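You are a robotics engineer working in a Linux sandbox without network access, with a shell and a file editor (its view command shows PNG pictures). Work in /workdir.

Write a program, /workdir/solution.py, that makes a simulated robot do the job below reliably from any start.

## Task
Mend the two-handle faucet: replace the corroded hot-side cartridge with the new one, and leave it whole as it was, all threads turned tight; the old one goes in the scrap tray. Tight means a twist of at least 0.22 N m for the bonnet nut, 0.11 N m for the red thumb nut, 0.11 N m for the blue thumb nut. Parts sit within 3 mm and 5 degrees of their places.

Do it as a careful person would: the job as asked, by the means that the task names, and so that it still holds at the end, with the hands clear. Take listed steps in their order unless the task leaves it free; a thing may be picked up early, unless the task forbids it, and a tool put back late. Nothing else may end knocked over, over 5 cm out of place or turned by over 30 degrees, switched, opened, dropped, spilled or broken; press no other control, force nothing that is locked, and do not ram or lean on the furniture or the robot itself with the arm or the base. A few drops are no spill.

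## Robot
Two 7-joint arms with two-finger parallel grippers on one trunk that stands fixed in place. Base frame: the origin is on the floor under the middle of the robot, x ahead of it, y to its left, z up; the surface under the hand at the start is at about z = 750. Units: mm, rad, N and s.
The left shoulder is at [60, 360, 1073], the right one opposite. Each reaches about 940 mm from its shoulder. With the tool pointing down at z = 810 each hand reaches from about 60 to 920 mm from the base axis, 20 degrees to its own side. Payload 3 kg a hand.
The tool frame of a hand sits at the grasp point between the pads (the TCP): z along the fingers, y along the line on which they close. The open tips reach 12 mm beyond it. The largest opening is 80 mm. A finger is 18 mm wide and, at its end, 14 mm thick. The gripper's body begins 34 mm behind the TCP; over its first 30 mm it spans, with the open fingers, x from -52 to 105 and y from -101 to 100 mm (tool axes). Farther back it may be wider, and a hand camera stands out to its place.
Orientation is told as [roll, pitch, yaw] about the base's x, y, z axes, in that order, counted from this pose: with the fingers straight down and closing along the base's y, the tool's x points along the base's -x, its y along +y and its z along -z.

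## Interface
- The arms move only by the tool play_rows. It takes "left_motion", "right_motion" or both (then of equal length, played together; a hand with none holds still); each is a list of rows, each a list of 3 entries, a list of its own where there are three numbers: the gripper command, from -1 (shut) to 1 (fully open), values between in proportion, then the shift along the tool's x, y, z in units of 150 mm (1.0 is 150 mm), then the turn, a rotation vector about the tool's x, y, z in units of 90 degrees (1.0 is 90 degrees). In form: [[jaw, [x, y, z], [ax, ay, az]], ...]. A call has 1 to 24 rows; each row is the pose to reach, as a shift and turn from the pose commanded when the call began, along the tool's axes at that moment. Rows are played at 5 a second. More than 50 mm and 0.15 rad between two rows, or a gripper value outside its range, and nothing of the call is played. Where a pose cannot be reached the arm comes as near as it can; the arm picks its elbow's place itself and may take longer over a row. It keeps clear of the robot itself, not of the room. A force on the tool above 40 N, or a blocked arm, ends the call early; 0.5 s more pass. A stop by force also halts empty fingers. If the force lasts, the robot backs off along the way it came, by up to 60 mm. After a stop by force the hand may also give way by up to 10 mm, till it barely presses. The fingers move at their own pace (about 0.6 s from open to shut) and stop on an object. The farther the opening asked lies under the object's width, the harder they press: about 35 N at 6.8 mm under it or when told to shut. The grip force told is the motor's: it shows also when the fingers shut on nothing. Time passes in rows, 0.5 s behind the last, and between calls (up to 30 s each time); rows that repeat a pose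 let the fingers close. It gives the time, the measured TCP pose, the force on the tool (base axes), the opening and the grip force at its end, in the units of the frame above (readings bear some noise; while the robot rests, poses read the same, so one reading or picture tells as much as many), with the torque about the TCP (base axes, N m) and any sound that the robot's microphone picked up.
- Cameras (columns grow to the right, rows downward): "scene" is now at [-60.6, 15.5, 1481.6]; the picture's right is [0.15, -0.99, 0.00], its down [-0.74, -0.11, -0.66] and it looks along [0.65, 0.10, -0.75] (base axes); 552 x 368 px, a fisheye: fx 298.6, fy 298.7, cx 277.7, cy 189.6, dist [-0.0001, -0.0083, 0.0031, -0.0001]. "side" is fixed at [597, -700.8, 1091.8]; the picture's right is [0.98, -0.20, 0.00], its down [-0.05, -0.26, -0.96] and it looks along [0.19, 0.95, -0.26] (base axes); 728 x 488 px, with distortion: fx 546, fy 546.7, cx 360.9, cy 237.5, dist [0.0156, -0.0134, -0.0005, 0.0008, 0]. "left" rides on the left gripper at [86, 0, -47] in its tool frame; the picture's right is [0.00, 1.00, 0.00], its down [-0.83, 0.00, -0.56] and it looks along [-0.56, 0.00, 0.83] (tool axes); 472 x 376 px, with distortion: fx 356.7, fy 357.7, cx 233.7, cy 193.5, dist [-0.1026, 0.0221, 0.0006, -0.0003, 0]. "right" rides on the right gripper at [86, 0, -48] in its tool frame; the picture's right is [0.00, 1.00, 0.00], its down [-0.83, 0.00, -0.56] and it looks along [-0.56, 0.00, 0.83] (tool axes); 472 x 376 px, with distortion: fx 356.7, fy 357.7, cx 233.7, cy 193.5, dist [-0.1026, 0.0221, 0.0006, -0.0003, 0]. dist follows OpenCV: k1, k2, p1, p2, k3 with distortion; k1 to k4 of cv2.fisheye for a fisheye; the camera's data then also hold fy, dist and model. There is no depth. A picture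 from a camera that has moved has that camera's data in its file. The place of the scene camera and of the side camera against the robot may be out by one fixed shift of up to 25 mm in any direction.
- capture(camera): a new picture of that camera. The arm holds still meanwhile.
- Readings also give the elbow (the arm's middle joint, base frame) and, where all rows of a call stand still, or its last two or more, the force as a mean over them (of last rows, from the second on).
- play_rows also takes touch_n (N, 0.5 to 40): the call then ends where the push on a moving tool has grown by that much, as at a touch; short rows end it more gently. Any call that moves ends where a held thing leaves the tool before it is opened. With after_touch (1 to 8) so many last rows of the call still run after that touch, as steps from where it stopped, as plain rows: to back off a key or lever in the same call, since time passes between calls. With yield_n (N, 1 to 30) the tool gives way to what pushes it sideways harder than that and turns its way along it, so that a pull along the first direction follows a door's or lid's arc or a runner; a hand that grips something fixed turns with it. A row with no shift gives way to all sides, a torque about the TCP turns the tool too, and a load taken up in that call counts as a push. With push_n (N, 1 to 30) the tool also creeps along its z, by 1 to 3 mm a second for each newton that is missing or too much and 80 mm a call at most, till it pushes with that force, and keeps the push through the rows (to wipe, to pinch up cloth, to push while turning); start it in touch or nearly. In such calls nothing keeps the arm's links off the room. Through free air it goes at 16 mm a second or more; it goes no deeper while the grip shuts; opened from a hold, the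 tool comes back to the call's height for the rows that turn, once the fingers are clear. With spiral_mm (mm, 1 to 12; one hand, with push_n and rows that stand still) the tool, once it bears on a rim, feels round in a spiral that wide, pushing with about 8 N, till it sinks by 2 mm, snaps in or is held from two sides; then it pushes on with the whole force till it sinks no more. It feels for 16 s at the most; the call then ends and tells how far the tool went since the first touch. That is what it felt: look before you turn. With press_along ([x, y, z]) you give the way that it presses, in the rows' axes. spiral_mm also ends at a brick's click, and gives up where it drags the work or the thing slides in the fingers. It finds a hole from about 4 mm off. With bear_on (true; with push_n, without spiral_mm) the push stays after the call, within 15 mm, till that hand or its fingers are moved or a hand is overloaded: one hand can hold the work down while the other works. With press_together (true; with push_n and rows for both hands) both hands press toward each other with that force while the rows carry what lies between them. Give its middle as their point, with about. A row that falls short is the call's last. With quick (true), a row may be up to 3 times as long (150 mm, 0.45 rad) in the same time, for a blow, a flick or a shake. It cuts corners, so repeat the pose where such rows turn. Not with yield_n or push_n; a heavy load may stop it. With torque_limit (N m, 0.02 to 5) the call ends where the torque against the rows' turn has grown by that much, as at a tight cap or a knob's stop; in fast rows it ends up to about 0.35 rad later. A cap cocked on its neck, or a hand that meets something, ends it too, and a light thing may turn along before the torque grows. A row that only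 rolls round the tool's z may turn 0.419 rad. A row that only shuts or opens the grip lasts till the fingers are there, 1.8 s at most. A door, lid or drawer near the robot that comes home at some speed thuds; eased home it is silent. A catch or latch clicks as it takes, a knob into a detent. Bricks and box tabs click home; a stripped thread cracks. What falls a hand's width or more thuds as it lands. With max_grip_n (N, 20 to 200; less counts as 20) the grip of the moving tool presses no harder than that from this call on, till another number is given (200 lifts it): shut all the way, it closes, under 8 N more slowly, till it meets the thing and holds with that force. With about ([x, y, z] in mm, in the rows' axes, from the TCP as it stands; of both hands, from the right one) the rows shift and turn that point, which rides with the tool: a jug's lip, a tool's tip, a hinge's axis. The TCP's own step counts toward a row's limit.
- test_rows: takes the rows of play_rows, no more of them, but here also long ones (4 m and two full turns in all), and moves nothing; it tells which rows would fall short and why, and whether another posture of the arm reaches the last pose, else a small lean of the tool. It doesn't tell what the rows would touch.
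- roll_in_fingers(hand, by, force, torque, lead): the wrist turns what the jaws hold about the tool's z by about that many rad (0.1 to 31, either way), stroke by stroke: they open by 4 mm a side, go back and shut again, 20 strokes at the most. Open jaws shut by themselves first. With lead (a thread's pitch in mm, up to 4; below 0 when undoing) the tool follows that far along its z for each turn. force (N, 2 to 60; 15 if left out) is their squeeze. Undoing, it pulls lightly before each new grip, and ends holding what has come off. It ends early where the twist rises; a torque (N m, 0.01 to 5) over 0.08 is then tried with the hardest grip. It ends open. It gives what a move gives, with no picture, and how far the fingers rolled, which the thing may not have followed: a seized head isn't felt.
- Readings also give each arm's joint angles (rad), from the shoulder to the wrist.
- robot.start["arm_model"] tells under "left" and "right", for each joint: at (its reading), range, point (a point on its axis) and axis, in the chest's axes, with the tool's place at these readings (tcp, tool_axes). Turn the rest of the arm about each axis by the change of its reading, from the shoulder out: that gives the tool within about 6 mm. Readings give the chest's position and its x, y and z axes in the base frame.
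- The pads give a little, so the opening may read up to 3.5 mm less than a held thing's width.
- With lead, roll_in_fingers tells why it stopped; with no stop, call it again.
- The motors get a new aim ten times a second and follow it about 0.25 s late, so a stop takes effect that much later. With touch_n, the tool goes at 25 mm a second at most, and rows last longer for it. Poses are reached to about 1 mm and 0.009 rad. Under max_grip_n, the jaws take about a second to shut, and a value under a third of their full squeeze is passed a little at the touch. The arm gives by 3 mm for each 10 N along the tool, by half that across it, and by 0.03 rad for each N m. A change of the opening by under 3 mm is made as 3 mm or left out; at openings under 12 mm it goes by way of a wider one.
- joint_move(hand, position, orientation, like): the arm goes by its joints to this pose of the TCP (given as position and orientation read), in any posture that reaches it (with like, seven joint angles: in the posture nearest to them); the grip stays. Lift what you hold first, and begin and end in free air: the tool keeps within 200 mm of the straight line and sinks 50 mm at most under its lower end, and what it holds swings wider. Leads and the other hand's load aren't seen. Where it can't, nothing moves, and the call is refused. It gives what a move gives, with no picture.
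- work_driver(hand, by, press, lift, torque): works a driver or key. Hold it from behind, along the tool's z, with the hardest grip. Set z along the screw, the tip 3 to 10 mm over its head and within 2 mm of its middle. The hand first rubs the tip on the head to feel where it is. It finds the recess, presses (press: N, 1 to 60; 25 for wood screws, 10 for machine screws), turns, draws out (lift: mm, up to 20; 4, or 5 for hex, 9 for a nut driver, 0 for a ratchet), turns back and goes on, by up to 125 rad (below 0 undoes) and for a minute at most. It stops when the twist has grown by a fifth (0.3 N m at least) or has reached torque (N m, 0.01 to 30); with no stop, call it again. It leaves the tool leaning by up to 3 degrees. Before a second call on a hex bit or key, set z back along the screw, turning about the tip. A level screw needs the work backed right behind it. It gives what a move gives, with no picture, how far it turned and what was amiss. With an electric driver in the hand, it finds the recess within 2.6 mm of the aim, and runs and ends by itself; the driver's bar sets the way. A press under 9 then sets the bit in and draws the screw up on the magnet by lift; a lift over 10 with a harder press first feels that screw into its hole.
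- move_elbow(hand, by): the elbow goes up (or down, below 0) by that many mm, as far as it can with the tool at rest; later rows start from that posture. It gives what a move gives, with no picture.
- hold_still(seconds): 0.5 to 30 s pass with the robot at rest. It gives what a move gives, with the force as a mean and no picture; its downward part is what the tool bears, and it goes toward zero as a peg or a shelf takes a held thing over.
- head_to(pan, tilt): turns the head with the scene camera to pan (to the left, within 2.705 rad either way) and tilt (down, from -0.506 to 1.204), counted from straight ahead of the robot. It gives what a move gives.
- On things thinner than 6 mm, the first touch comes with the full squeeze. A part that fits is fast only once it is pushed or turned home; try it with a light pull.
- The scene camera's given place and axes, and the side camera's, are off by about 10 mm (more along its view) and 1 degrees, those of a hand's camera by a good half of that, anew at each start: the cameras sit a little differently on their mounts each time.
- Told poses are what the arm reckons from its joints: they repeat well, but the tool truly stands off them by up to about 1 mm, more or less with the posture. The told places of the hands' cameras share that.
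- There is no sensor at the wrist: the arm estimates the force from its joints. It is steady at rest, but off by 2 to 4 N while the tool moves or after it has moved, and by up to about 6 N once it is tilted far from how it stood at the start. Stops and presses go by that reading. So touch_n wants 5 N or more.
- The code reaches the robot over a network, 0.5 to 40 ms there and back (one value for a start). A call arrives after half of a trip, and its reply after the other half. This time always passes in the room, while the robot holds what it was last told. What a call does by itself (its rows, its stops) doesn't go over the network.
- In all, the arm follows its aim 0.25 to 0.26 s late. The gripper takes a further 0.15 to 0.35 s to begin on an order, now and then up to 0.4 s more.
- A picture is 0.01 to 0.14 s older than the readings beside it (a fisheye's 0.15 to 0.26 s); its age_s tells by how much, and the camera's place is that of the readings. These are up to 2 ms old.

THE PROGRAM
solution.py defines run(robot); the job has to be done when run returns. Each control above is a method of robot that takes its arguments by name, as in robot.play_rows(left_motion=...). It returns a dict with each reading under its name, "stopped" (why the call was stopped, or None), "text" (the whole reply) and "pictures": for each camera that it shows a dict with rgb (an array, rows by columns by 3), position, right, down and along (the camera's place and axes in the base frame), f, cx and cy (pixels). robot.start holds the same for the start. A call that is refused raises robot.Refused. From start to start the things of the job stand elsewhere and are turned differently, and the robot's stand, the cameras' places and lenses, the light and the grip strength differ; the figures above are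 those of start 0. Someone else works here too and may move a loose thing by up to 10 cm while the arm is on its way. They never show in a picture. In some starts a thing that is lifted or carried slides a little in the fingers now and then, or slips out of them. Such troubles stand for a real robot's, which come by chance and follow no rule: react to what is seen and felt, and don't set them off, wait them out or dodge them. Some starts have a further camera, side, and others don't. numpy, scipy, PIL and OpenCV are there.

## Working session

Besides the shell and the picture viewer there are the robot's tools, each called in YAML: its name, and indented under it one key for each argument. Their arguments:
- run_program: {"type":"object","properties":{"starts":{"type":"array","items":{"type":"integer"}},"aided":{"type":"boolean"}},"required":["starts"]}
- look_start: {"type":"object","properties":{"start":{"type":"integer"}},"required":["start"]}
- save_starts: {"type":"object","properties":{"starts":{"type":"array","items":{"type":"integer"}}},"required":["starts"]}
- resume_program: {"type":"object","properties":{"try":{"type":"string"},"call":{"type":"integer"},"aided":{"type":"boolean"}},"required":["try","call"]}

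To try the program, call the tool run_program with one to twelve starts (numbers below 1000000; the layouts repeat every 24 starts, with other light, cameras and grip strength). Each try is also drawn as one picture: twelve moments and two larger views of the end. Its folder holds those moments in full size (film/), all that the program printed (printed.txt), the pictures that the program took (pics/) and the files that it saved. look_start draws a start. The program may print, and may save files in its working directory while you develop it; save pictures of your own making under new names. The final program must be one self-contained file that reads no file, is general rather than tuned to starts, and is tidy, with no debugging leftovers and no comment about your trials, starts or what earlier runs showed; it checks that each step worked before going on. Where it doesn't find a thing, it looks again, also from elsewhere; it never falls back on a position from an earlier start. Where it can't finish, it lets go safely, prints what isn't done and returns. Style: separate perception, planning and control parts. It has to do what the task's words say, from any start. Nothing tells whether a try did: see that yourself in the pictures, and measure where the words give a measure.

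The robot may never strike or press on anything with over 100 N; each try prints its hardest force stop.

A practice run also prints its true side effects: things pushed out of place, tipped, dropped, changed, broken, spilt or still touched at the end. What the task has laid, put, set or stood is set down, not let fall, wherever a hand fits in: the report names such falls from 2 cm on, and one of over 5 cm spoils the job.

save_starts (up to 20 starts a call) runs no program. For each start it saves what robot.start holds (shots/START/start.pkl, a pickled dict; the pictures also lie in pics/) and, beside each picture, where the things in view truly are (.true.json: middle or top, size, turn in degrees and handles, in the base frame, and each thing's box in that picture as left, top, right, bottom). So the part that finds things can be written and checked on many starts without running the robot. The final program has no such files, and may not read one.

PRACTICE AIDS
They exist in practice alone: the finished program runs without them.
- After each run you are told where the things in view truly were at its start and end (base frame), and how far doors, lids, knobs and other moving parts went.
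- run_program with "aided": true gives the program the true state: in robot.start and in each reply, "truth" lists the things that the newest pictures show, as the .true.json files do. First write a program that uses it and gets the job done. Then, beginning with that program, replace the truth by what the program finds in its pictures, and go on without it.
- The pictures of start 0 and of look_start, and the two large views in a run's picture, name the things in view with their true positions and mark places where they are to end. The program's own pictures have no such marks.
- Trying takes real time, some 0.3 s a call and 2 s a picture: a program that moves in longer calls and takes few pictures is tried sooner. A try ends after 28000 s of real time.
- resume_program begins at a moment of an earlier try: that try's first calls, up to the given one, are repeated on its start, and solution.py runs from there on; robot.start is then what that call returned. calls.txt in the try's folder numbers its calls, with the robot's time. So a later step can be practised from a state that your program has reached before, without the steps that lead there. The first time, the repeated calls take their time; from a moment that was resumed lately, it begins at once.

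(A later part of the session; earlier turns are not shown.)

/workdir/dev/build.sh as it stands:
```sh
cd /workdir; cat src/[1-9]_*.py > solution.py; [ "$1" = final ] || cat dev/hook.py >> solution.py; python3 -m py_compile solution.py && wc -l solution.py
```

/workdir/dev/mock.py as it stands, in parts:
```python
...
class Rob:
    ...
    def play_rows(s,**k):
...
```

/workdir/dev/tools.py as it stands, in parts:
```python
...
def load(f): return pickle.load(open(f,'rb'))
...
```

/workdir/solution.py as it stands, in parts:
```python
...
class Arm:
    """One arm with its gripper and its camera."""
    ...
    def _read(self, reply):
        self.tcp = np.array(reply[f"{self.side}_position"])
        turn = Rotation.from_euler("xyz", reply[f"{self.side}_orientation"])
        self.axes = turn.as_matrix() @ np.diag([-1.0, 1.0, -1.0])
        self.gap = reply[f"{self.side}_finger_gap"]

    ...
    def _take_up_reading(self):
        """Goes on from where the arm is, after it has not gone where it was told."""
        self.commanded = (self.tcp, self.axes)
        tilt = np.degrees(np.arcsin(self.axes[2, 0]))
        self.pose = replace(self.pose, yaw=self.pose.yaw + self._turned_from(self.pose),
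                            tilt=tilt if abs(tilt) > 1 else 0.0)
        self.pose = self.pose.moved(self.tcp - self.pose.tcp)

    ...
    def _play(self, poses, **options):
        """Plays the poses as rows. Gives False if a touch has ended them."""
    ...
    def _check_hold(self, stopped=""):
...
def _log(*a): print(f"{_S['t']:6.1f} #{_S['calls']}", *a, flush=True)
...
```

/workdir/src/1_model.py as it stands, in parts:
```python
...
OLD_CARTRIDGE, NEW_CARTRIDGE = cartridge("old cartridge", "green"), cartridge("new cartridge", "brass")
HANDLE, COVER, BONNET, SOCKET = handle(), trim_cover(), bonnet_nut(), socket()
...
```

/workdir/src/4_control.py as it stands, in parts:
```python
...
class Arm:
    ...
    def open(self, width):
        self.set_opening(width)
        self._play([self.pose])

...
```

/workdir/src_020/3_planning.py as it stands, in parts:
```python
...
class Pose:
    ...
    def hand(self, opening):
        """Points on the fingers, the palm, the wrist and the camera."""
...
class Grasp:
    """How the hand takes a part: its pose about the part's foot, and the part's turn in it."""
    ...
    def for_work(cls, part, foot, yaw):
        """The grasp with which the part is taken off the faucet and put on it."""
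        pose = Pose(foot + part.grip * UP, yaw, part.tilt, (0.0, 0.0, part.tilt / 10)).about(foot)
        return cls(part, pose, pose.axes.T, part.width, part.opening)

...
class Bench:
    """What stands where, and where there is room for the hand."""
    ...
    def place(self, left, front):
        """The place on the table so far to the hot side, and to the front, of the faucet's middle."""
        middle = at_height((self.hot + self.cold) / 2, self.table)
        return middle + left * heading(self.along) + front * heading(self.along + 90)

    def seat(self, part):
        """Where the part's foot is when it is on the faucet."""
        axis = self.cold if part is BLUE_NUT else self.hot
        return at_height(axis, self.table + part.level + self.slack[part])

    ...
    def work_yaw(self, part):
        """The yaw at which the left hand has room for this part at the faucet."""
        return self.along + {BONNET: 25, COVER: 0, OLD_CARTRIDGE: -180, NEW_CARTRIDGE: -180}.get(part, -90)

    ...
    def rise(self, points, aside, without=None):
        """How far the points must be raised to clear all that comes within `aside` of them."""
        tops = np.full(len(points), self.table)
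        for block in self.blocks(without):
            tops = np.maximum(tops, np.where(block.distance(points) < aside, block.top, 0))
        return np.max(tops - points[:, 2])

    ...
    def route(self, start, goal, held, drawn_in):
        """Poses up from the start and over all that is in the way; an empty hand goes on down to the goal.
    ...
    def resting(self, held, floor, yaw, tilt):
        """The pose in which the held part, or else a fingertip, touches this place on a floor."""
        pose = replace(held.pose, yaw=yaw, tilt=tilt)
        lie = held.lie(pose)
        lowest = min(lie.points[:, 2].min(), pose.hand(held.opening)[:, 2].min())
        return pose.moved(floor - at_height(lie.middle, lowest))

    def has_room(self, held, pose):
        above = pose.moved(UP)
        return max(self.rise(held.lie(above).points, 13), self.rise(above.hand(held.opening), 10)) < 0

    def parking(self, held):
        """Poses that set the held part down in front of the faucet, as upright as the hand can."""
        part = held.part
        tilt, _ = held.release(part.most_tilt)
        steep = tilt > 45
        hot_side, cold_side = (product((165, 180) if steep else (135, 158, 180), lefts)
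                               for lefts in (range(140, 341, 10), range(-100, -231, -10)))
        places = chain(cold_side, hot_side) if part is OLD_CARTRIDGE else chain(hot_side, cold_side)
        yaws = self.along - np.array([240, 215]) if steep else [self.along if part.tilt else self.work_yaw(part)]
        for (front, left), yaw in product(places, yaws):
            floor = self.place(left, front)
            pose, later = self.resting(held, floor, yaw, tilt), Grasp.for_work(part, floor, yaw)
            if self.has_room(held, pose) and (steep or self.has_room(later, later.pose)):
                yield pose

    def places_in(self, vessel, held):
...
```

```bash
cd /workdir; cat > /tmp/c.py <<'E'
import glob
exec(''.join(open(f).read() for f in sorted(glob.glob('/workdir/src/[1-9]_*.py'))))
b=Bench(); b.hot=np.array([773.,162,866]); b.cold=np.array([773.,-42,866]); b.stack=[SOCKET,OLD_CARTRIDGE,BONNET]
for d in (-50,-45,-40,-34,-30,0,30,34,40,45,50):
    g=Grasp.for_work(BONNET,b.seat(BONNET),b.work_yaw(BONNET)+d)
    pts=g.pose.hand(47)
    far=np.hypot(*(pts-b.hot)[:,:2].T)>45
    print(d,[round(b.rise(pts[far],a,BONNET),1) for a in (0,5,10,15)])
import pickle
for s in range(60,72):
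    st=pickle.load(open(f'/workdir/shots/{s}/start.pkl','rb')); print(s, st['left_position'], st['right_position'], np.round(st['pictures']['left']['position'],2), st['pictures']['left']['f'])
E
python3 /tmp/c.py
```

```text
-50 [np.float64(-76.4), np.float64(-40.4), np.float64(-40.4), np.float64(-40.4)]
-45 [np.float64(-76.4), np.float64(-40.4), np.float64(-40.4), np.float64(-40.4)]
-40 [np.float64(-76.4), np.float64(-40.4), np.float64(-40.4), np.float64(-40.4)]
-34 [np.float64(-76.4), np.float64(-40.4), np.float64(-40.4), np.float64(-40.4)]
-30 [np.float64(-76.4), np.float64(-40.4), np.float64(-40.4), np.float64(-40.4)]
0 [np.float64(-76.4), np.float64(-40.4), np.float64(-40.4), np.float64(-40.4)]
30 [np.float64(-76.4), np.float64(-40.4), np.float64(-24.4), np.float64(17.5)]
34 [np.float64(-76.4), np.float64(-40.4), np.float64(-24.4), np.float64(17.5)]
40 [np.float64(-76.4), np.float64(17.5), np.float64(25.9), np.float64(34.9)]
45 [np.float64(-24.4), np.float64(25.9), np.float64(34.9), np.float64(43.2)]
50 [np.float64(25.9), np.float64(43.2), np.float64(43.2), np.float64(43.2)]
60 [508.0, 260.0, 1117.7] [510.2, -202.0, 1083.5] [ 422.7  259.3 1165.1] 356.7
61 [547.1, 210.7, 1139.2] [494.4, -216.4, 1046.2] [ 461.   210.9 1186.6] 356.7
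62 [515.0, 199.3, 1110.8] [502.7, -149.0, 1096.3] [ 429.6  199.7 1158.3] 356.7
63 [610.0, 272.6, 1069.2] [522.9, -160.5, 1084.1] [ 524.1  273.4 1116.7] 356.7
64 [607.5, 329.9, 1101.7] [505.2, -228.7, 1132.2] [ 521.4  329.4 1149.5] 356.7
65 [542.1, 234.5, 1074.2] [506.5, -233.3, 1078.3] [ 456.4  235.  1121.5] 356.7
66 [618.4, 315.2, 1067.6] [545.5, -279.2, 1064.2] [ 532.3  314.6 1115.3] 356.7
67 [632.2, 259.4, 1116.2] [496.5, -284.9, 1038.2] [ 545.9  259.5 1163.7] 356.7
68 [587.7, 204.7, 1046.0] [615.9, -196.7, 1085.7] [ 501.8  204.3 1093.3] 356.7
69 [550.7, 241.6, 1097.3] [496.4, -233.4, 1107.7] [ 465.8  241.3 1144.7] 356.7
70 [565.9, 162.4, 1103.9] [600.2, -307.9, 1135.9] [ 480.7  162.2 1151.3] 356.7
71 [504.3, 133.4, 1091.7] [588.6, -246.4, 1079.9] [ 418.4  134.  1138.8] 356.7
```

```bash
cd /workdir; python3 - <<'E'
def sub(f,a,b):
    s=open(f).read(); assert s.count(a)==1,(f,a,s.count(a)); open(f,'w').write(s.replace(a,b))
f='src/3_planning.py'
sub(f,'''        places = chain(cold_side, hot_side) if part is OLD_CARTRIDGE else chain(hot_side, cold_side)
        yaws = self.along - np.array([240, 215]) if steep else [self.along if part.tilt else self.work_yaw(part)]
        for (front, left), yaw in product(places, yaws):
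            floor = self.place(left, front)
            pose, later = self.resting(held, floor, yaw, tilt), Grasp.for_work(part, floor, yaw)
            if self.has_room(held, pose) and (steep or self.has_room(later, later.pose)):
                yield pose
''','''        places = [*cold_side, *hot_side] if part is OLD_CARTRIDGE else [*hot_side, *cold_side]
        yaws = self.along - np.array([240, 215]) if steep else [self.along if part.tilt else self.work_yaw(part)]
        for (front, left), yaw in chain(product(places, yaws), product(places, [held.pose.yaw])):
            floor = self.place(left, front)
            pose, later = self.resting(held, floor, yaw, tilt), Grasp.for_work(part, floor, yaw)
            if self.has_room(held, pose) and (steep or self.has_room(later, later.pose)):
                yield pose
''')
E
cat > dev/exp6.py <<'E'

# ---- experiment: the fingers are opened once on the way, to practise the recovery ----
_SCEN = SCENARIOS
_travel = Arm.travel
_cnt = {}
def _drop_travel(self, pose):
    sc = _SCEN.get(round(self.robot.start['left_position'][0], 1), [])
    if self.held:
        name = self.held.part.name; _cnt[name] = _cnt.get(name, 0) + 1
        for n, nth, frac in sc:
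            if n == name and nth == _cnt[name]:
                poses = self.bench.route(self.pose, pose, self.held, self.drawn_in)
                run = np.cumsum([0] + [np.hypot(*(a.point - b.point)[:2]) for a, b in zip(poses, poses[1:])])
                k = int(np.argmin(np.abs(run - frac * run[-1]) - 1e-6 * np.arange(len(run))))
                self._play(poses[:k + 1])
                _log('DROP', name, self.point)
                for jaw in (self.held.width / 40 - 1 + 0.2, -1.0):
                    r = self.robot.play_rows(**{f"{self.side}_motion": [[jaw, [0, 0, 0], [0, 0, 0]]]})
                self._read(r); self._take_up_reading(); self._check_hold("left the tool")
    _travel(self, pose)
Arm.travel = _drop_travel
E
cat > dev/drops.py <<'E'
import sys, pickle, ast
tab = ast.literal_eval(sys.argv[1])
sc = {round(pickle.load(open(f'/workdir/shots/{s}/start.pkl','rb'))['left_position'][0],1): v for s, v in tab.items()}
assert len(sc)==len(tab)
open('/workdir/solution.py','a').write(open('/workdir/dev/exp6.py').read().replace('SCENARIOS', repr(sc)))
E
for s in 1 2 3; do python3 dev/mock.py $s 0.08 | tail -3; done
bash dev/build.sh; python3 dev/drops.py "{60:[('red thumb nut',1,0.2)],61:[('handle',1,0.3)],62:[('trim cover',1,0.15)],63:[('bonnet nut',1,0.3)],64:[('old cartridge',1,0.1)],65:[('old cartridge',2,0.5)],66:[('new cartridge',1,0.6)],67:[('bonnet nut',2,0.9)],68:[('trim cover',2,0.6)],69:[('handle',2,0.85)],70:[('red thumb nut',2,0.9)],71:[('new cartridge',1,0.92)]}"; python3 -m py_compile solution.py
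```

```text
  set trim cover [593.  240.  769.5] lean 7 yaw -150 tilt -15->68
The faucet is mended and the old cartridge is in the scrap tray.
sim 836 calls 636 cpu 3
While trying to fit the new cartridge: the fingers cannot get at the new cartridge.
Not done: fit the new cartridge; fit the bonnet nut; fit the trim cover; fit the handle; fit the red thumb nut; make sure that the blue thumb nut is tight.
sim 552 calls 386 cpu 3
  set old cartridge [ 740.  -130.   789.8] lean 0 yaw 0 tilt 0->0
The faucet is mended and the old cartridge is in the scrap tray.
sim 692 calls 554 cpu 2
1666 solution.py
```

run_program:
  starts: [60,61,62,63,64,65,66,67,68,69,70,71]
  aided: true

```text
start 60: the program ran to its end; ended at 968 s after 575 calls; force stops 0; side effects: tap top hot on the floor; picture: runs/023_start60/film.png
truly, at the start (base frame, mm): two-handle faucet middle [730.0, 60.0, 816.0], turned -90.0 degrees; new cartridge middle [750.0, 297.0, 790.0], turned -9.0 degrees; trim cover middle [773.0, 162.0, 818.0], turned -90.0 degrees; faucet handle middle [773.0, 162.0, 852.0], turned -90.0 degrees; trim cover middle [773.0, -42.0, 818.0], turned -90.0 degrees; faucet handle middle [773.0, -42.0, 852.0], turned -90.0 degrees; red thumb nut middle [773.0, 162.0, 874.0], turned -90.0 degrees; blue thumb nut middle [773.0, -42.0, 874.0], turned -90.0 degrees; scrap tray inside top [740.0, -180.0, 754.0], turned -90.0 degrees; scrap tray middle [740.0, -180.0, 761.0], turned -90.0 degrees; spares dish middle [750.0, 297.0, 757.0], turned -99.0 degrees
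truly, at the end (base frame, mm): two-handle faucet middle [730.0, 60.0, 816.0], turned -90.0 degrees; new cartridge middle [750.0, 297.0, 790.0], turned -9.0 degrees; trim cover middle [773.0, 162.0, 818.0], turned -90.0 degrees; faucet handle middle [773.0, 162.0, 852.0], turned -90.0 degrees; trim cover middle [773.0, -42.0, 818.0], turned -90.0 degrees; faucet handle middle [773.0, -42.0, 852.0], turned -90.0 degrees; red thumb nut middle [497.0, 248.0, 11.0], turned -37.0 degrees; blue thumb nut middle [773.0, -42.0, 874.0], turned -90.0 degrees; scrap tray inside top [740.0, -180.0, 754.0], turned -90.0 degrees
truly, parts that move: brown carton back bottom flap turns from 90 (shut) to 0 (open) degrees: 0 at the start, 0 to 0 on the way, 0 at the end

start 61: the program ran to its end; ended at 441 s after 226 calls; force stops 0; side effects: none; picture: runs/023_start61/film.png
truly, at the start (base frame, mm): two-handle faucet middle [730.0, 60.0, 816.0], turned -90.0 degrees; new cartridge middle [764.0, 313.0, 790.0], turned 19.0 degrees; trim cover middle [773.0, 162.0, 818.0], turned -90.0 degrees; faucet handle middle [773.0, 162.0, 852.0], turned -90.0 degrees; trim cover middle [773.0, -42.0, 818.0], turned -90.0 degrees; faucet handle middle [773.0, -42.0, 852.0], turned -90.0 degrees; red thumb nut middle [773.0, 162.0, 874.0], turned -90.0 degrees; blue thumb nut middle [773.0, -42.0, 874.0], turned -90.0 degrees; scrap tray inside top [740.0, -180.0, 754.0], turned -90.0 degrees; scrap tray middle [740.0, -180.0, 761.0], turned -90.0 degrees
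truly, at the end (base frame, mm): two-handle faucet middle [730.0, 60.0, 816.0], turned -90.0 degrees; new cartridge middle [764.0, 313.0, 790.0], turned 19.0 degrees; trim cover middle [773.0, 162.0, 818.0], turned -90.0 degrees; faucet handle middle [735.0, 193.0, 808.0], turned -94.0 degrees; trim cover middle [773.0, -41.0, 818.0], turned -90.0 degrees; faucet handle middle [773.0, -41.0, 852.0], turned -90.0 degrees; red thumb nut middle [636.0, 198.0, 758.0], turned 47.0 degrees; blue thumb nut middle [773.0, -41.0, 874.0], turned -90.0 degrees; corroded hot-side cartridge middle [773.0, 162.0, 838.0], turned -90.0 degrees; scrap tray inside top [740.0, -180.0, 754.0], turned -90.0 degrees
truly, parts that move: brown carton back bottom flap turns from 90 (shut) to 0 (open) degrees: 0 at the start, 0 to 0 on the way, 0 at the end; brown carton front bottom flap turns from 90 (shut) to 0 (open) degrees: 0 at the start, 0 to 0 on the way, 0 at the end; brown carton left bottom flap turns from 90 (shut) to 0 (open) degrees: 0 at the start, 0 to 0 on the way, 0 at the end

start 62: the program ran to its end; ended at 1156 s after 718 calls; force stops 0; side effects: none; picture: runs/023_start62/film.png
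truly, at the start (base frame, mm): two-handle faucet middle [730.0, 60.0, 816.0], turned -90.0 degrees; new cartridge middle [750.0, 315.0, 790.0], turned 4.0 degrees; trim cover middle [773.0, 162.0, 818.0], turned -90.0 degrees; faucet handle middle [773.0, 162.0, 852.0], turned -90.0 degrees; trim cover middle [773.0, -42.0, 818.0], turned -90.0 degrees; faucet handle middle [773.0, -42.0, 852.0], turned -90.0 degrees; red thumb nut middle [773.0, 162.0, 874.0], turned -90.0 degrees; blue thumb nut middle [773.0, -42.0, 874.0], turned -90.0 degrees; scrap tray inside top [740.0, -180.0, 754.0], turned -90.0 degrees; scrap tray middle [740.0, -180.0, 761.0], turned -90.0 degrees; spares dish middle [750.0, 315.0, 757.0], turned -86.0 degrees
truly, at the end (base frame, mm): two-handle faucet middle [731.0, 62.0, 816.0], turned -90.0 degrees; new cartridge middle [773.0, 162.0, 838.0], turned -5.0 degrees; trim cover middle [774.0, 163.0, 818.0], turned -21.0 degrees; faucet handle middle [774.0, 163.0, 852.0], turned -90.0 degrees; trim cover middle [773.0, -40.0, 818.0], turned -90.0 degrees; faucet handle middle [773.0, -40.0, 852.0], turned -90.0 degrees; red thumb nut middle [773.0, 163.0, 874.0], turned 103.0 degrees; blue thumb nut middle [773.0, -40.0, 874.0], turned -107.0 degrees; corroded hot-side cartridge middle [736.0, -181.0, 790.0], turned -90.0 degrees; scrap tray inside top [740.0, -180.0, 754.0], turned -90.0 degrees
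truly, parts that move: brown carton back bottom flap turns from 90 (shut) to 0 (open) degrees: 0 at the start, 0 to 0 on the way, 0 at the end; brown carton front bottom flap turns from 90 (shut) to 0 (open) degrees: 0 at the start, 0 to 0 on the way, 0 at the end; brown carton left bottom flap turns from 90 (shut) to 0 (open) degrees: 0 at the start, 0 to 0 on the way, 0 at the end

start 63: the program ran to its end; ended at 861 s after 510 calls; force stops 0; side effects: none; picture: runs/023_start63/film.png
truly, at the start (base frame, mm): two-handle faucet middle [730.0, 60.0, 816.0], turned -90.0 degrees; new cartridge middle [780.0, 313.0, 790.0], turned 13.0 degrees; trim cover middle [773.0, 162.0, 818.0], turned -90.0 degrees; faucet handle middle [773.0, 162.0, 852.0], turned -90.0 degrees; trim cover middle [773.0, -42.0, 818.0], turned -90.0 degrees; faucet handle middle [773.0, -42.0, 852.0], turned -90.0 degrees; red thumb nut middle [773.0, 162.0, 874.0], turned -90.0 degrees; blue thumb nut middle [773.0, -42.0, 874.0], turned -90.0 degrees; scrap tray inside top [740.0, -180.0, 754.0], turned -90.0 degrees; spares dish middle [780.0, 313.0, 757.0], turned -77.0 degrees; scrap tray middle [740.0, -180.0, 761.0], turned -90.0 degrees
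truly, at the end (base frame, mm): two-handle faucet middle [730.0, 60.0, 816.0], turned -90.0 degrees; new cartridge middle [773.0, 162.0, 838.0], turned 12.0 degrees; trim cover middle [639.0, 340.0, 766.0], turned -90.0 degrees; faucet handle middle [639.0, 270.0, 763.0], turned -89.0 degrees; trim cover middle [773.0, -41.0, 818.0], turned -90.0 degrees; faucet handle middle [773.0, -41.0, 852.0], turned -90.0 degrees; bonnet nut middle [590.0, 199.0, 759.0], turned -45.0 degrees; red thumb nut middle [638.0, 199.0, 758.0], turned 45.0 degrees; blue thumb nut middle [773.0, -41.0, 874.0], turned -90.0 degrees; corroded hot-side cartridge middle [735.0, -182.0, 790.0], turned -90.0 degrees; scrap tray inside top [740.0, -180.0, 754.0], turned -90.0 degrees
truly, parts that move: brown carton back bottom flap turns from 90 (shut) to 0 (open) degrees: 0 at the start, 0 to 0 on the way, 0 at the end; brown carton front bottom flap turns from 90 (shut) to 0 (open) degrees: 0 at the start, 0 to 0 on the way, 0 at the end; brown carton left bottom flap turns from 90 (shut) to 0 (open) degrees: 0 at the start, 0 to 0 on the way, 0 at the end

start 64: the program ran to its end; ended at 972 s after 679 calls; force stops 0; side effects: none; picture: runs/023_start64/film.png
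truly, at the start (base frame, mm): two-handle faucet middle [730.0, 60.0, 816.0], turned -90.0 degrees; new cartridge middle [751.0, 283.0, 790.0], turned -3.0 degrees; trim cover middle [773.0, 162.0, 818.0], turned -90.0 degrees; faucet handle middle [773.0, 162.0, 852.0], turned -90.0 degrees; trim cover middle [773.0, -42.0, 818.0], turned -90.0 degrees; faucet handle middle [773.0, -42.0, 852.0], turned -90.0 degrees; red thumb nut middle [773.0, 162.0, 874.0], turned -90.0 degrees; blue thumb nut middle [773.0, -42.0, 874.0], turned -90.0 degrees; scrap tray inside top [740.0, -180.0, 754.0], turned -90.0 degrees; spares dish middle [751.0, 283.0, 757.0], turned -93.0 degrees; scrap tray middle [740.0, -180.0, 761.0], turned -90.0 degrees
truly, at the end (base frame, mm): two-handle faucet middle [729.0, 60.0, 816.0], turned -90.0 degrees; new cartridge middle [771.0, 162.0, 838.0], turned -3.0 degrees; trim cover middle [772.0, 162.0, 818.0], turned -90.0 degrees; faucet handle middle [770.0, 162.0, 852.0], turned -90.0 degrees; trim cover middle [772.0, -41.0, 818.0], turned -90.0 degrees; faucet handle middle [772.0, -41.0, 852.0], turned -90.0 degrees; red thumb nut middle [771.0, 162.0, 874.0], turned 102.0 degrees; blue thumb nut middle [772.0, -41.0, 874.0], turned -102.0 degrees; corroded hot-side cartridge middle [737.0, -181.0, 790.0], turned -75.0 degrees; scrap tray inside top [740.0, -180.0, 754.0], turned -90.0 degrees
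truly, parts that move: brown carton back bottom flap turns from 90 (shut) to 0 (open) degrees: 0 at the start, 0 to 0 on the way, 0 at the end; brown carton front bottom flap turns from 90 (shut) to 0 (open) degrees: 0 at the start, 0 to 0 on the way, 0 at the end; brown carton left bottom flap turns from 90 (shut) to 0 (open) degrees: 0 at the start, 0 to 0 on the way, 0 at the end

start 65: the program ran to its end; ended at 529 s after 322 calls; force stops 0; side effects: none; picture: runs/023_start65/film.png
truly, at the start (base frame, mm): two-handle faucet middle [730.0, 60.0, 816.0], turned -90.0 degrees; new cartridge middle [754.0, 308.0, 790.0], turned 11.0 degrees; trim cover middle [773.0, 162.0, 818.0], turned -90.0 degrees; faucet handle middle [773.0, 162.0, 852.0], turned -90.0 degrees; trim cover middle [773.0, -42.0, 818.0], turned -90.0 degrees; faucet handle middle [773.0, -42.0, 852.0], turned -90.0 degrees; red thumb nut middle [773.0, 162.0, 874.0], turned -90.0 degrees; blue thumb nut middle [773.0, -42.0, 874.0], turned -90.0 degrees; scrap tray inside top [740.0, -180.0, 754.0], turned -90.0 degrees; spares dish middle [754.0, 308.0, 757.0], turned -79.0 degrees; scrap tray middle [740.0, -180.0, 761.0], turned -90.0 degrees
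truly, at the end (base frame, mm): two-handle faucet middle [731.0, 60.0, 816.0], turned -90.0 degrees; new cartridge middle [754.0, 308.0, 790.0], turned 11.0 degrees; trim cover middle [637.0, 359.0, 766.0], turned -90.0 degrees; faucet handle middle [638.0, 271.0, 763.0], turned -90.0 degrees; trim cover middle [773.0, -41.0, 818.0], turned -90.0 degrees; faucet handle middle [773.0, -41.0, 852.0], turned -90.0 degrees; bonnet nut middle [640.0, -150.0, 759.0], turned -104.0 degrees; red thumb nut middle [639.0, 200.0, 758.0], turned 45.0 degrees; blue thumb nut middle [773.0, -41.0, 874.0], turned -90.0 degrees; corroded hot-side cartridge middle [778.0, -147.0, 763.0], turned -93.0 degrees; scrap tray inside top [750.0, -184.0, 754.0], turned -93.0 degrees
truly, parts that move: brown carton back bottom flap turns from 90 (shut) to 0 (open) degrees: 0 at the start, 0 to 0 on the way, 0 at the end; brown carton front bottom flap turns from 90 (shut) to 0 (open) degrees: 0 at the start, 0 to 0 on the way, 0 at the end; brown carton left bottom flap turns from 90 (shut) to 0 (open) degrees: 0 at the start, 0 to 0 on the way, 0 at the end

start 66: the program ran to its end; ended at 1016 s after 695 calls; force stops 0; side effects: none; picture: runs/023_start66/film.png
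truly, at the start (base frame, mm): two-handle faucet middle [730.0, 60.0, 816.0], turned -90.0 degrees; new cartridge middle [769.0, 304.0, 790.0], turned 27.0 degrees; trim cover middle [773.0, 162.0, 818.0], turned -90.0 degrees; faucet handle middle [773.0, 162.0, 852.0], turned -90.0 degrees; trim cover middle [773.0, -42.0, 818.0], turned -90.0 degrees; faucet handle middle [773.0, -42.0, 852.0], turned -90.0 degrees; red thumb nut middle [773.0, 162.0, 874.0], turned -90.0 degrees; blue thumb nut middle [773.0, -42.0, 874.0], turned -90.0 degrees; scrap tray inside top [740.0, -180.0, 754.0], turned -90.0 degrees; spares dish middle [769.0, 304.0, 757.0], turned -63.0 degrees; scrap tray middle [740.0, -180.0, 761.0], turned -90.0 degrees
truly, at the end (base frame, mm): two-handle faucet middle [728.0, 60.0, 816.0], turned -89.0 degrees; new cartridge middle [770.0, 163.0, 838.0], turned -160.0 degrees; trim cover middle [770.0, 162.0, 818.0], turned -89.0 degrees; faucet handle middle [769.0, 162.0, 852.0], turned -90.0 degrees; trim cover middle [772.0, -41.0, 818.0], turned -89.0 degrees; faucet handle middle [772.0, -41.0, 852.0], turned -89.0 degrees; red thumb nut middle [770.0, 162.0, 874.0], turned 89.0 degrees; blue thumb nut middle [772.0, -41.0, 874.0], turned -102.0 degrees; corroded hot-side cartridge middle [736.0, -179.0, 790.0], turned -89.0 degrees; scrap tray inside top [740.0, -180.0, 754.0], turned -90.0 degrees
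truly, parts that move: brown carton back bottom flap turns from 90 (shut) to 0 (open) degrees: 0 at the start, 0 to 0 on the way, 0 at the end; brown carton front bottom flap turns from 90 (shut) to 0 (open) degrees: 0 at the start, 0 to 0 on the way, 0 at the end; brown carton left bottom flap turns from 90 (shut) to 0 (open) degrees: 0 at the start, 0 to 0 on the way, 0 at the end

start 67: the program ran to its end; ended at 1153 s after 620 calls; force stops 0; side effects: tap nut hot on the floor; picture: runs/023_start67/film.png
truly, at the start (base frame, mm): two-handle faucet middle [730.0, 10.0, 816.0], turned -90.0 degrees; new cartridge middle [756.0, 235.0, 790.0], turned 3.0 degrees; trim cover middle [773.0, 112.0, 818.0], turned -90.0 degrees; faucet handle middle [773.0, 112.0, 852.0], turned -90.0 degrees; trim cover middle [773.0, -92.0, 818.0], turned -90.0 degrees; faucet handle middle [773.0, -92.0, 852.0], turned -90.0 degrees; red thumb nut middle [773.0, 112.0, 874.0], turned -90.0 degrees; blue thumb nut middle [773.0, -92.0, 874.0], turned -90.0 degrees; scrap tray inside top [740.0, -230.0, 754.0], turned -90.0 degrees; scrap tray middle [740.0, -230.0, 761.0], turned -90.0 degrees; spares dish middle [756.0, 235.0, 757.0], turned -87.0 degrees
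truly, at the end (base frame, mm): two-handle faucet middle [730.0, 10.0, 816.0], turned -90.0 degrees; new cartridge middle [772.0, 112.0, 838.0], turned 3.0 degrees; trim cover middle [637.0, 290.0, 766.0], turned -90.0 degrees; faucet handle middle [639.0, 221.0, 763.0], turned -90.0 degrees; trim cover middle [773.0, -91.0, 818.0], turned -90.0 degrees; faucet handle middle [773.0, -91.0, 852.0], turned -90.0 degrees; bonnet nut middle [655.0, 205.0, 17.0], turned 141.0 degrees; red thumb nut middle [637.0, 150.0, 758.0], turned 48.0 degrees; blue thumb nut middle [773.0, -91.0, 874.0], turned -90.0 degrees; corroded hot-side cartridge middle [737.0, -231.0, 790.0], turned -89.0 degrees; scrap tray inside top [740.0, -230.0, 754.0], turned -90.0 degrees
truly, parts that move: brown carton back bottom flap turns from 90 (shut) to 0 (open) degrees: 0 at the start, 0 to 0 on the way, 0 at the end; brown carton front bottom flap turns from 90 (shut) to 0 (open) degrees: 0 at the start, 0 to 0 on the way, 0 at the end; brown carton left bottom flap turns from 90 (shut) to 0 (open) degrees: 0 at the start, 0 to 0 on the way, 0 at the end

start 68: the program ran to its end; ended at 941 s after 663 calls; force stops 0; side effects: none; picture: runs/023_start68/film.png
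truly, at the start (base frame, mm): two-handle faucet middle [730.0, 60.0, 816.0], turned -90.0 degrees; new cartridge middle [770.0, 306.0, 790.0], turned -8.0 degrees; trim cover middle [773.0, 162.0, 818.0], turned -90.0 degrees; faucet handle middle [773.0, 162.0, 852.0], turned -90.0 degrees; trim cover middle [773.0, -42.0, 818.0], turned -90.0 degrees; faucet handle middle [773.0, -42.0, 852.0], turned -90.0 degrees; red thumb nut middle [773.0, 162.0, 874.0], turned -90.0 degrees; blue thumb nut middle [773.0, -42.0, 874.0], turned -90.0 degrees; scrap tray inside top [740.0, -180.0, 754.0], turned -90.0 degrees; scrap tray middle [740.0, -180.0, 761.0], turned -90.0 degrees; spares dish middle [770.0, 306.0, 757.0], turned -98.0 degrees
truly, at the end (base frame, mm): two-handle faucet middle [729.0, 60.0, 816.0], turned -89.0 degrees; new cartridge middle [770.0, 162.0, 838.0], turned -8.0 degrees; trim cover middle [770.0, 163.0, 818.0], turned -95.0 degrees; faucet handle middle [769.0, 161.0, 852.0], turned -90.0 degrees; trim cover middle [772.0, -41.0, 818.0], turned -89.0 degrees; faucet handle middle [773.0, -41.0, 852.0], turned -90.0 degrees; red thumb nut middle [770.0, 162.0, 874.0], turned 88.0 degrees; blue thumb nut middle [773.0, -41.0, 874.0], turned -102.0 degrees; corroded hot-side cartridge middle [733.0, -180.0, 790.0], turned -90.0 degrees; scrap tray inside top [740.0, -180.0, 754.0], turned -90.0 degrees
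truly, parts that move: brown carton back bottom flap turns from 90 (shut) to 0 (open) degrees: 0 at the start, 0 to 0 on the way, 0 at the end; brown carton front bottom flap turns from 90 (shut) to 0 (open) degrees: 0 at the start, 0 to 0 on the way, 0 at the end; brown carton left bottom flap turns from 90 (shut) to 0 (open) degrees: 0 at the start, 0 to 0 on the way, 0 at the end

start 69: the program ran to its end; ended at 1046 s after 718 calls; force stops 0; side effects: none; picture: runs/023_start69/film.png
truly, at the start (base frame, mm): two-handle faucet middle [730.0, 10.0, 816.0], turned -90.0 degrees; new cartridge middle [765.0, 255.0, 790.0], turned -12.0 degrees; trim cover middle [773.0, 112.0, 818.0], turned -90.0 degrees; faucet handle middle [773.0, 112.0, 852.0], turned -90.0 degrees; trim cover middle [773.0, -92.0, 818.0], turned -90.0 degrees; faucet handle middle [773.0, -92.0, 852.0], turned -90.0 degrees; red thumb nut middle [773.0, 112.0, 874.0], turned -90.0 degrees; blue thumb nut middle [773.0, -92.0, 874.0], turned -90.0 degrees; scrap tray inside top [740.0, -230.0, 754.0], turned -90.0 degrees; spares dish middle [765.0, 255.0, 757.0], turned -102.0 degrees; scrap tray middle [740.0, -230.0, 761.0], turned -90.0 degrees
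truly, at the end (base frame, mm): two-handle faucet middle [732.0, 11.0, 816.0], turned -91.0 degrees; new cartridge middle [777.0, 112.0, 838.0], turned -12.0 degrees; trim cover middle [777.0, 112.0, 818.0], turned -90.0 degrees; faucet handle middle [777.0, 112.0, 852.0], turned -16.0 degrees; trim cover middle [774.0, -91.0, 818.0], turned -91.0 degrees; faucet handle middle [773.0, -91.0, 852.0], turned -91.0 degrees; red thumb nut middle [776.0, 112.0, 874.0], turned 109.0 degrees; blue thumb nut middle [773.0, -91.0, 874.0], turned -108.0 degrees; corroded hot-side cartridge middle [737.0, -232.0, 790.0], turned -90.0 degrees; scrap tray inside top [740.0, -230.0, 754.0], turned -90.0 degrees
truly, parts that move: brown carton back bottom flap turns from 90 (shut) to 0 (open) degrees: 0 at the start, 0 to 0 on the way, 0 at the end; brown carton front bottom flap turns from 90 (shut) to 0 (open) degrees: 0 at the start, 0 to 0 on the way, 0 at the end; brown carton left bottom flap turns from 90 (shut) to 0 (open) degrees: 0 at the start, 0 to 0 on the way, 0 at the end

start 70: the program ran to its end; ended at 1063 s after 781 calls; force stops 0; side effects: none; picture: runs/023_start70/film.png
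truly, at the start (base frame, mm): two-handle faucet middle [730.0, -40.0, 816.0], turned -90.0 degrees; new cartridge middle [766.0, 205.0, 790.0], turned -1.0 degrees; trim cover middle [773.0, 62.0, 818.0], turned -90.0 degrees; faucet handle middle [773.0, 62.0, 852.0], turned -90.0 degrees; trim cover middle [773.0, -142.0, 818.0], turned -90.0 degrees; faucet handle middle [773.0, -142.0, 852.0], turned -90.0 degrees; red thumb nut middle [773.0, 62.0, 874.0], turned -90.0 degrees; blue thumb nut middle [773.0, -142.0, 874.0], turned -90.0 degrees; scrap tray inside top [740.0, -280.0, 754.0], turned -90.0 degrees; spares dish middle [766.0, 205.0, 757.0], turned -91.0 degrees; scrap tray middle [740.0, -280.0, 761.0], turned -90.0 degrees
truly, at the end (base frame, mm): two-handle faucet middle [731.0, -39.0, 816.0], turned -90.0 degrees; new cartridge middle [774.0, 62.0, 838.0], turned -1.0 degrees; trim cover middle [775.0, 62.0, 818.0], turned -91.0 degrees; faucet handle middle [775.0, 62.0, 852.0], turned -91.0 degrees; trim cover middle [774.0, -141.0, 818.0], turned -90.0 degrees; faucet handle middle [773.0, -141.0, 852.0], turned -91.0 degrees; red thumb nut middle [774.0, 62.0, 874.0], turned -163.0 degrees; blue thumb nut middle [773.0, -141.0, 874.0], turned -105.0 degrees; corroded hot-side cartridge middle [734.0, -279.0, 790.0], turned -90.0 degrees; scrap tray inside top [740.0, -280.0, 754.0], turned -90.0 degrees
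truly, parts that move: brown carton back bottom flap turns from 90 (shut) to 0 (open) degrees: 0 at the start, 0 to 0 on the way, 0 at the end; brown carton front bottom flap turns from 90 (shut) to 0 (open) degrees: 0 at the start, 0 to 0 on the way, 0 at the end; brown carton left bottom flap turns from 90 (shut) to 0 (open) degrees: 0 at the start, 0 to 0 on the way, 0 at the end

start 71: the program ran to its end; ended at 1008 s after 694 calls; force stops 0; side effects: none; picture: runs/023_start71/film.png
truly, at the start (base frame, mm): two-handle faucet middle [730.0, 10.0, 816.0], turned -90.0 degrees; new cartridge middle [768.0, 264.0, 790.0], turned -8.0 degrees; trim cover middle [773.0, 112.0, 818.0], turned -90.0 degrees; faucet handle middle [773.0, 112.0, 852.0], turned -90.0 degrees; trim cover middle [773.0, -92.0, 818.0], turned -90.0 degrees; faucet handle middle [773.0, -92.0, 852.0], turned -90.0 degrees; red thumb nut middle [773.0, 112.0, 874.0], turned -90.0 degrees; blue thumb nut middle [773.0, -92.0, 874.0], turned -90.0 degrees; scrap tray inside top [740.0, -230.0, 754.0], turned -90.0 degrees; scrap tray middle [740.0, -230.0, 761.0], turned -90.0 degrees; spares dish middle [768.0, 264.0, 757.0], turned -98.0 degrees
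truly, at the end (base frame, mm): two-handle faucet middle [730.0, 11.0, 816.0], turned -90.0 degrees; new cartridge middle [773.0, 112.0, 838.0], turned -4.0 degrees; trim cover middle [773.0, 112.0, 818.0], turned -90.0 degrees; faucet handle middle [773.0, 113.0, 852.0], turned -89.0 degrees; trim cover middle [773.0, -90.0, 818.0], turned -90.0 degrees; faucet handle middle [773.0, -90.0, 852.0], turned -90.0 degrees; red thumb nut middle [773.0, 113.0, 874.0], turned 94.0 degrees; blue thumb nut middle [773.0, -90.0, 874.0], turned -103.0 degrees; corroded hot-side cartridge middle [736.0, -230.0, 790.0], turned -90.0 degrees; scrap tray inside top [740.0, -230.0, 754.0], turned -90.0 degrees
truly, parts that move: brown carton back bottom flap turns from 90 (shut) to 0 (open) degrees: 0 at the start, 0 to 0 on the way, 0 at the end; brown carton front bottom flap turns from 90 (shut) to 0 (open) degrees: 0 at the start, 0 to 0 on the way, 0 at the end; brown carton left bottom flap turns from 90 (shut) to 0 (open) degrees: 0 at the start, 0 to 0 on the way, 0 at the end
```

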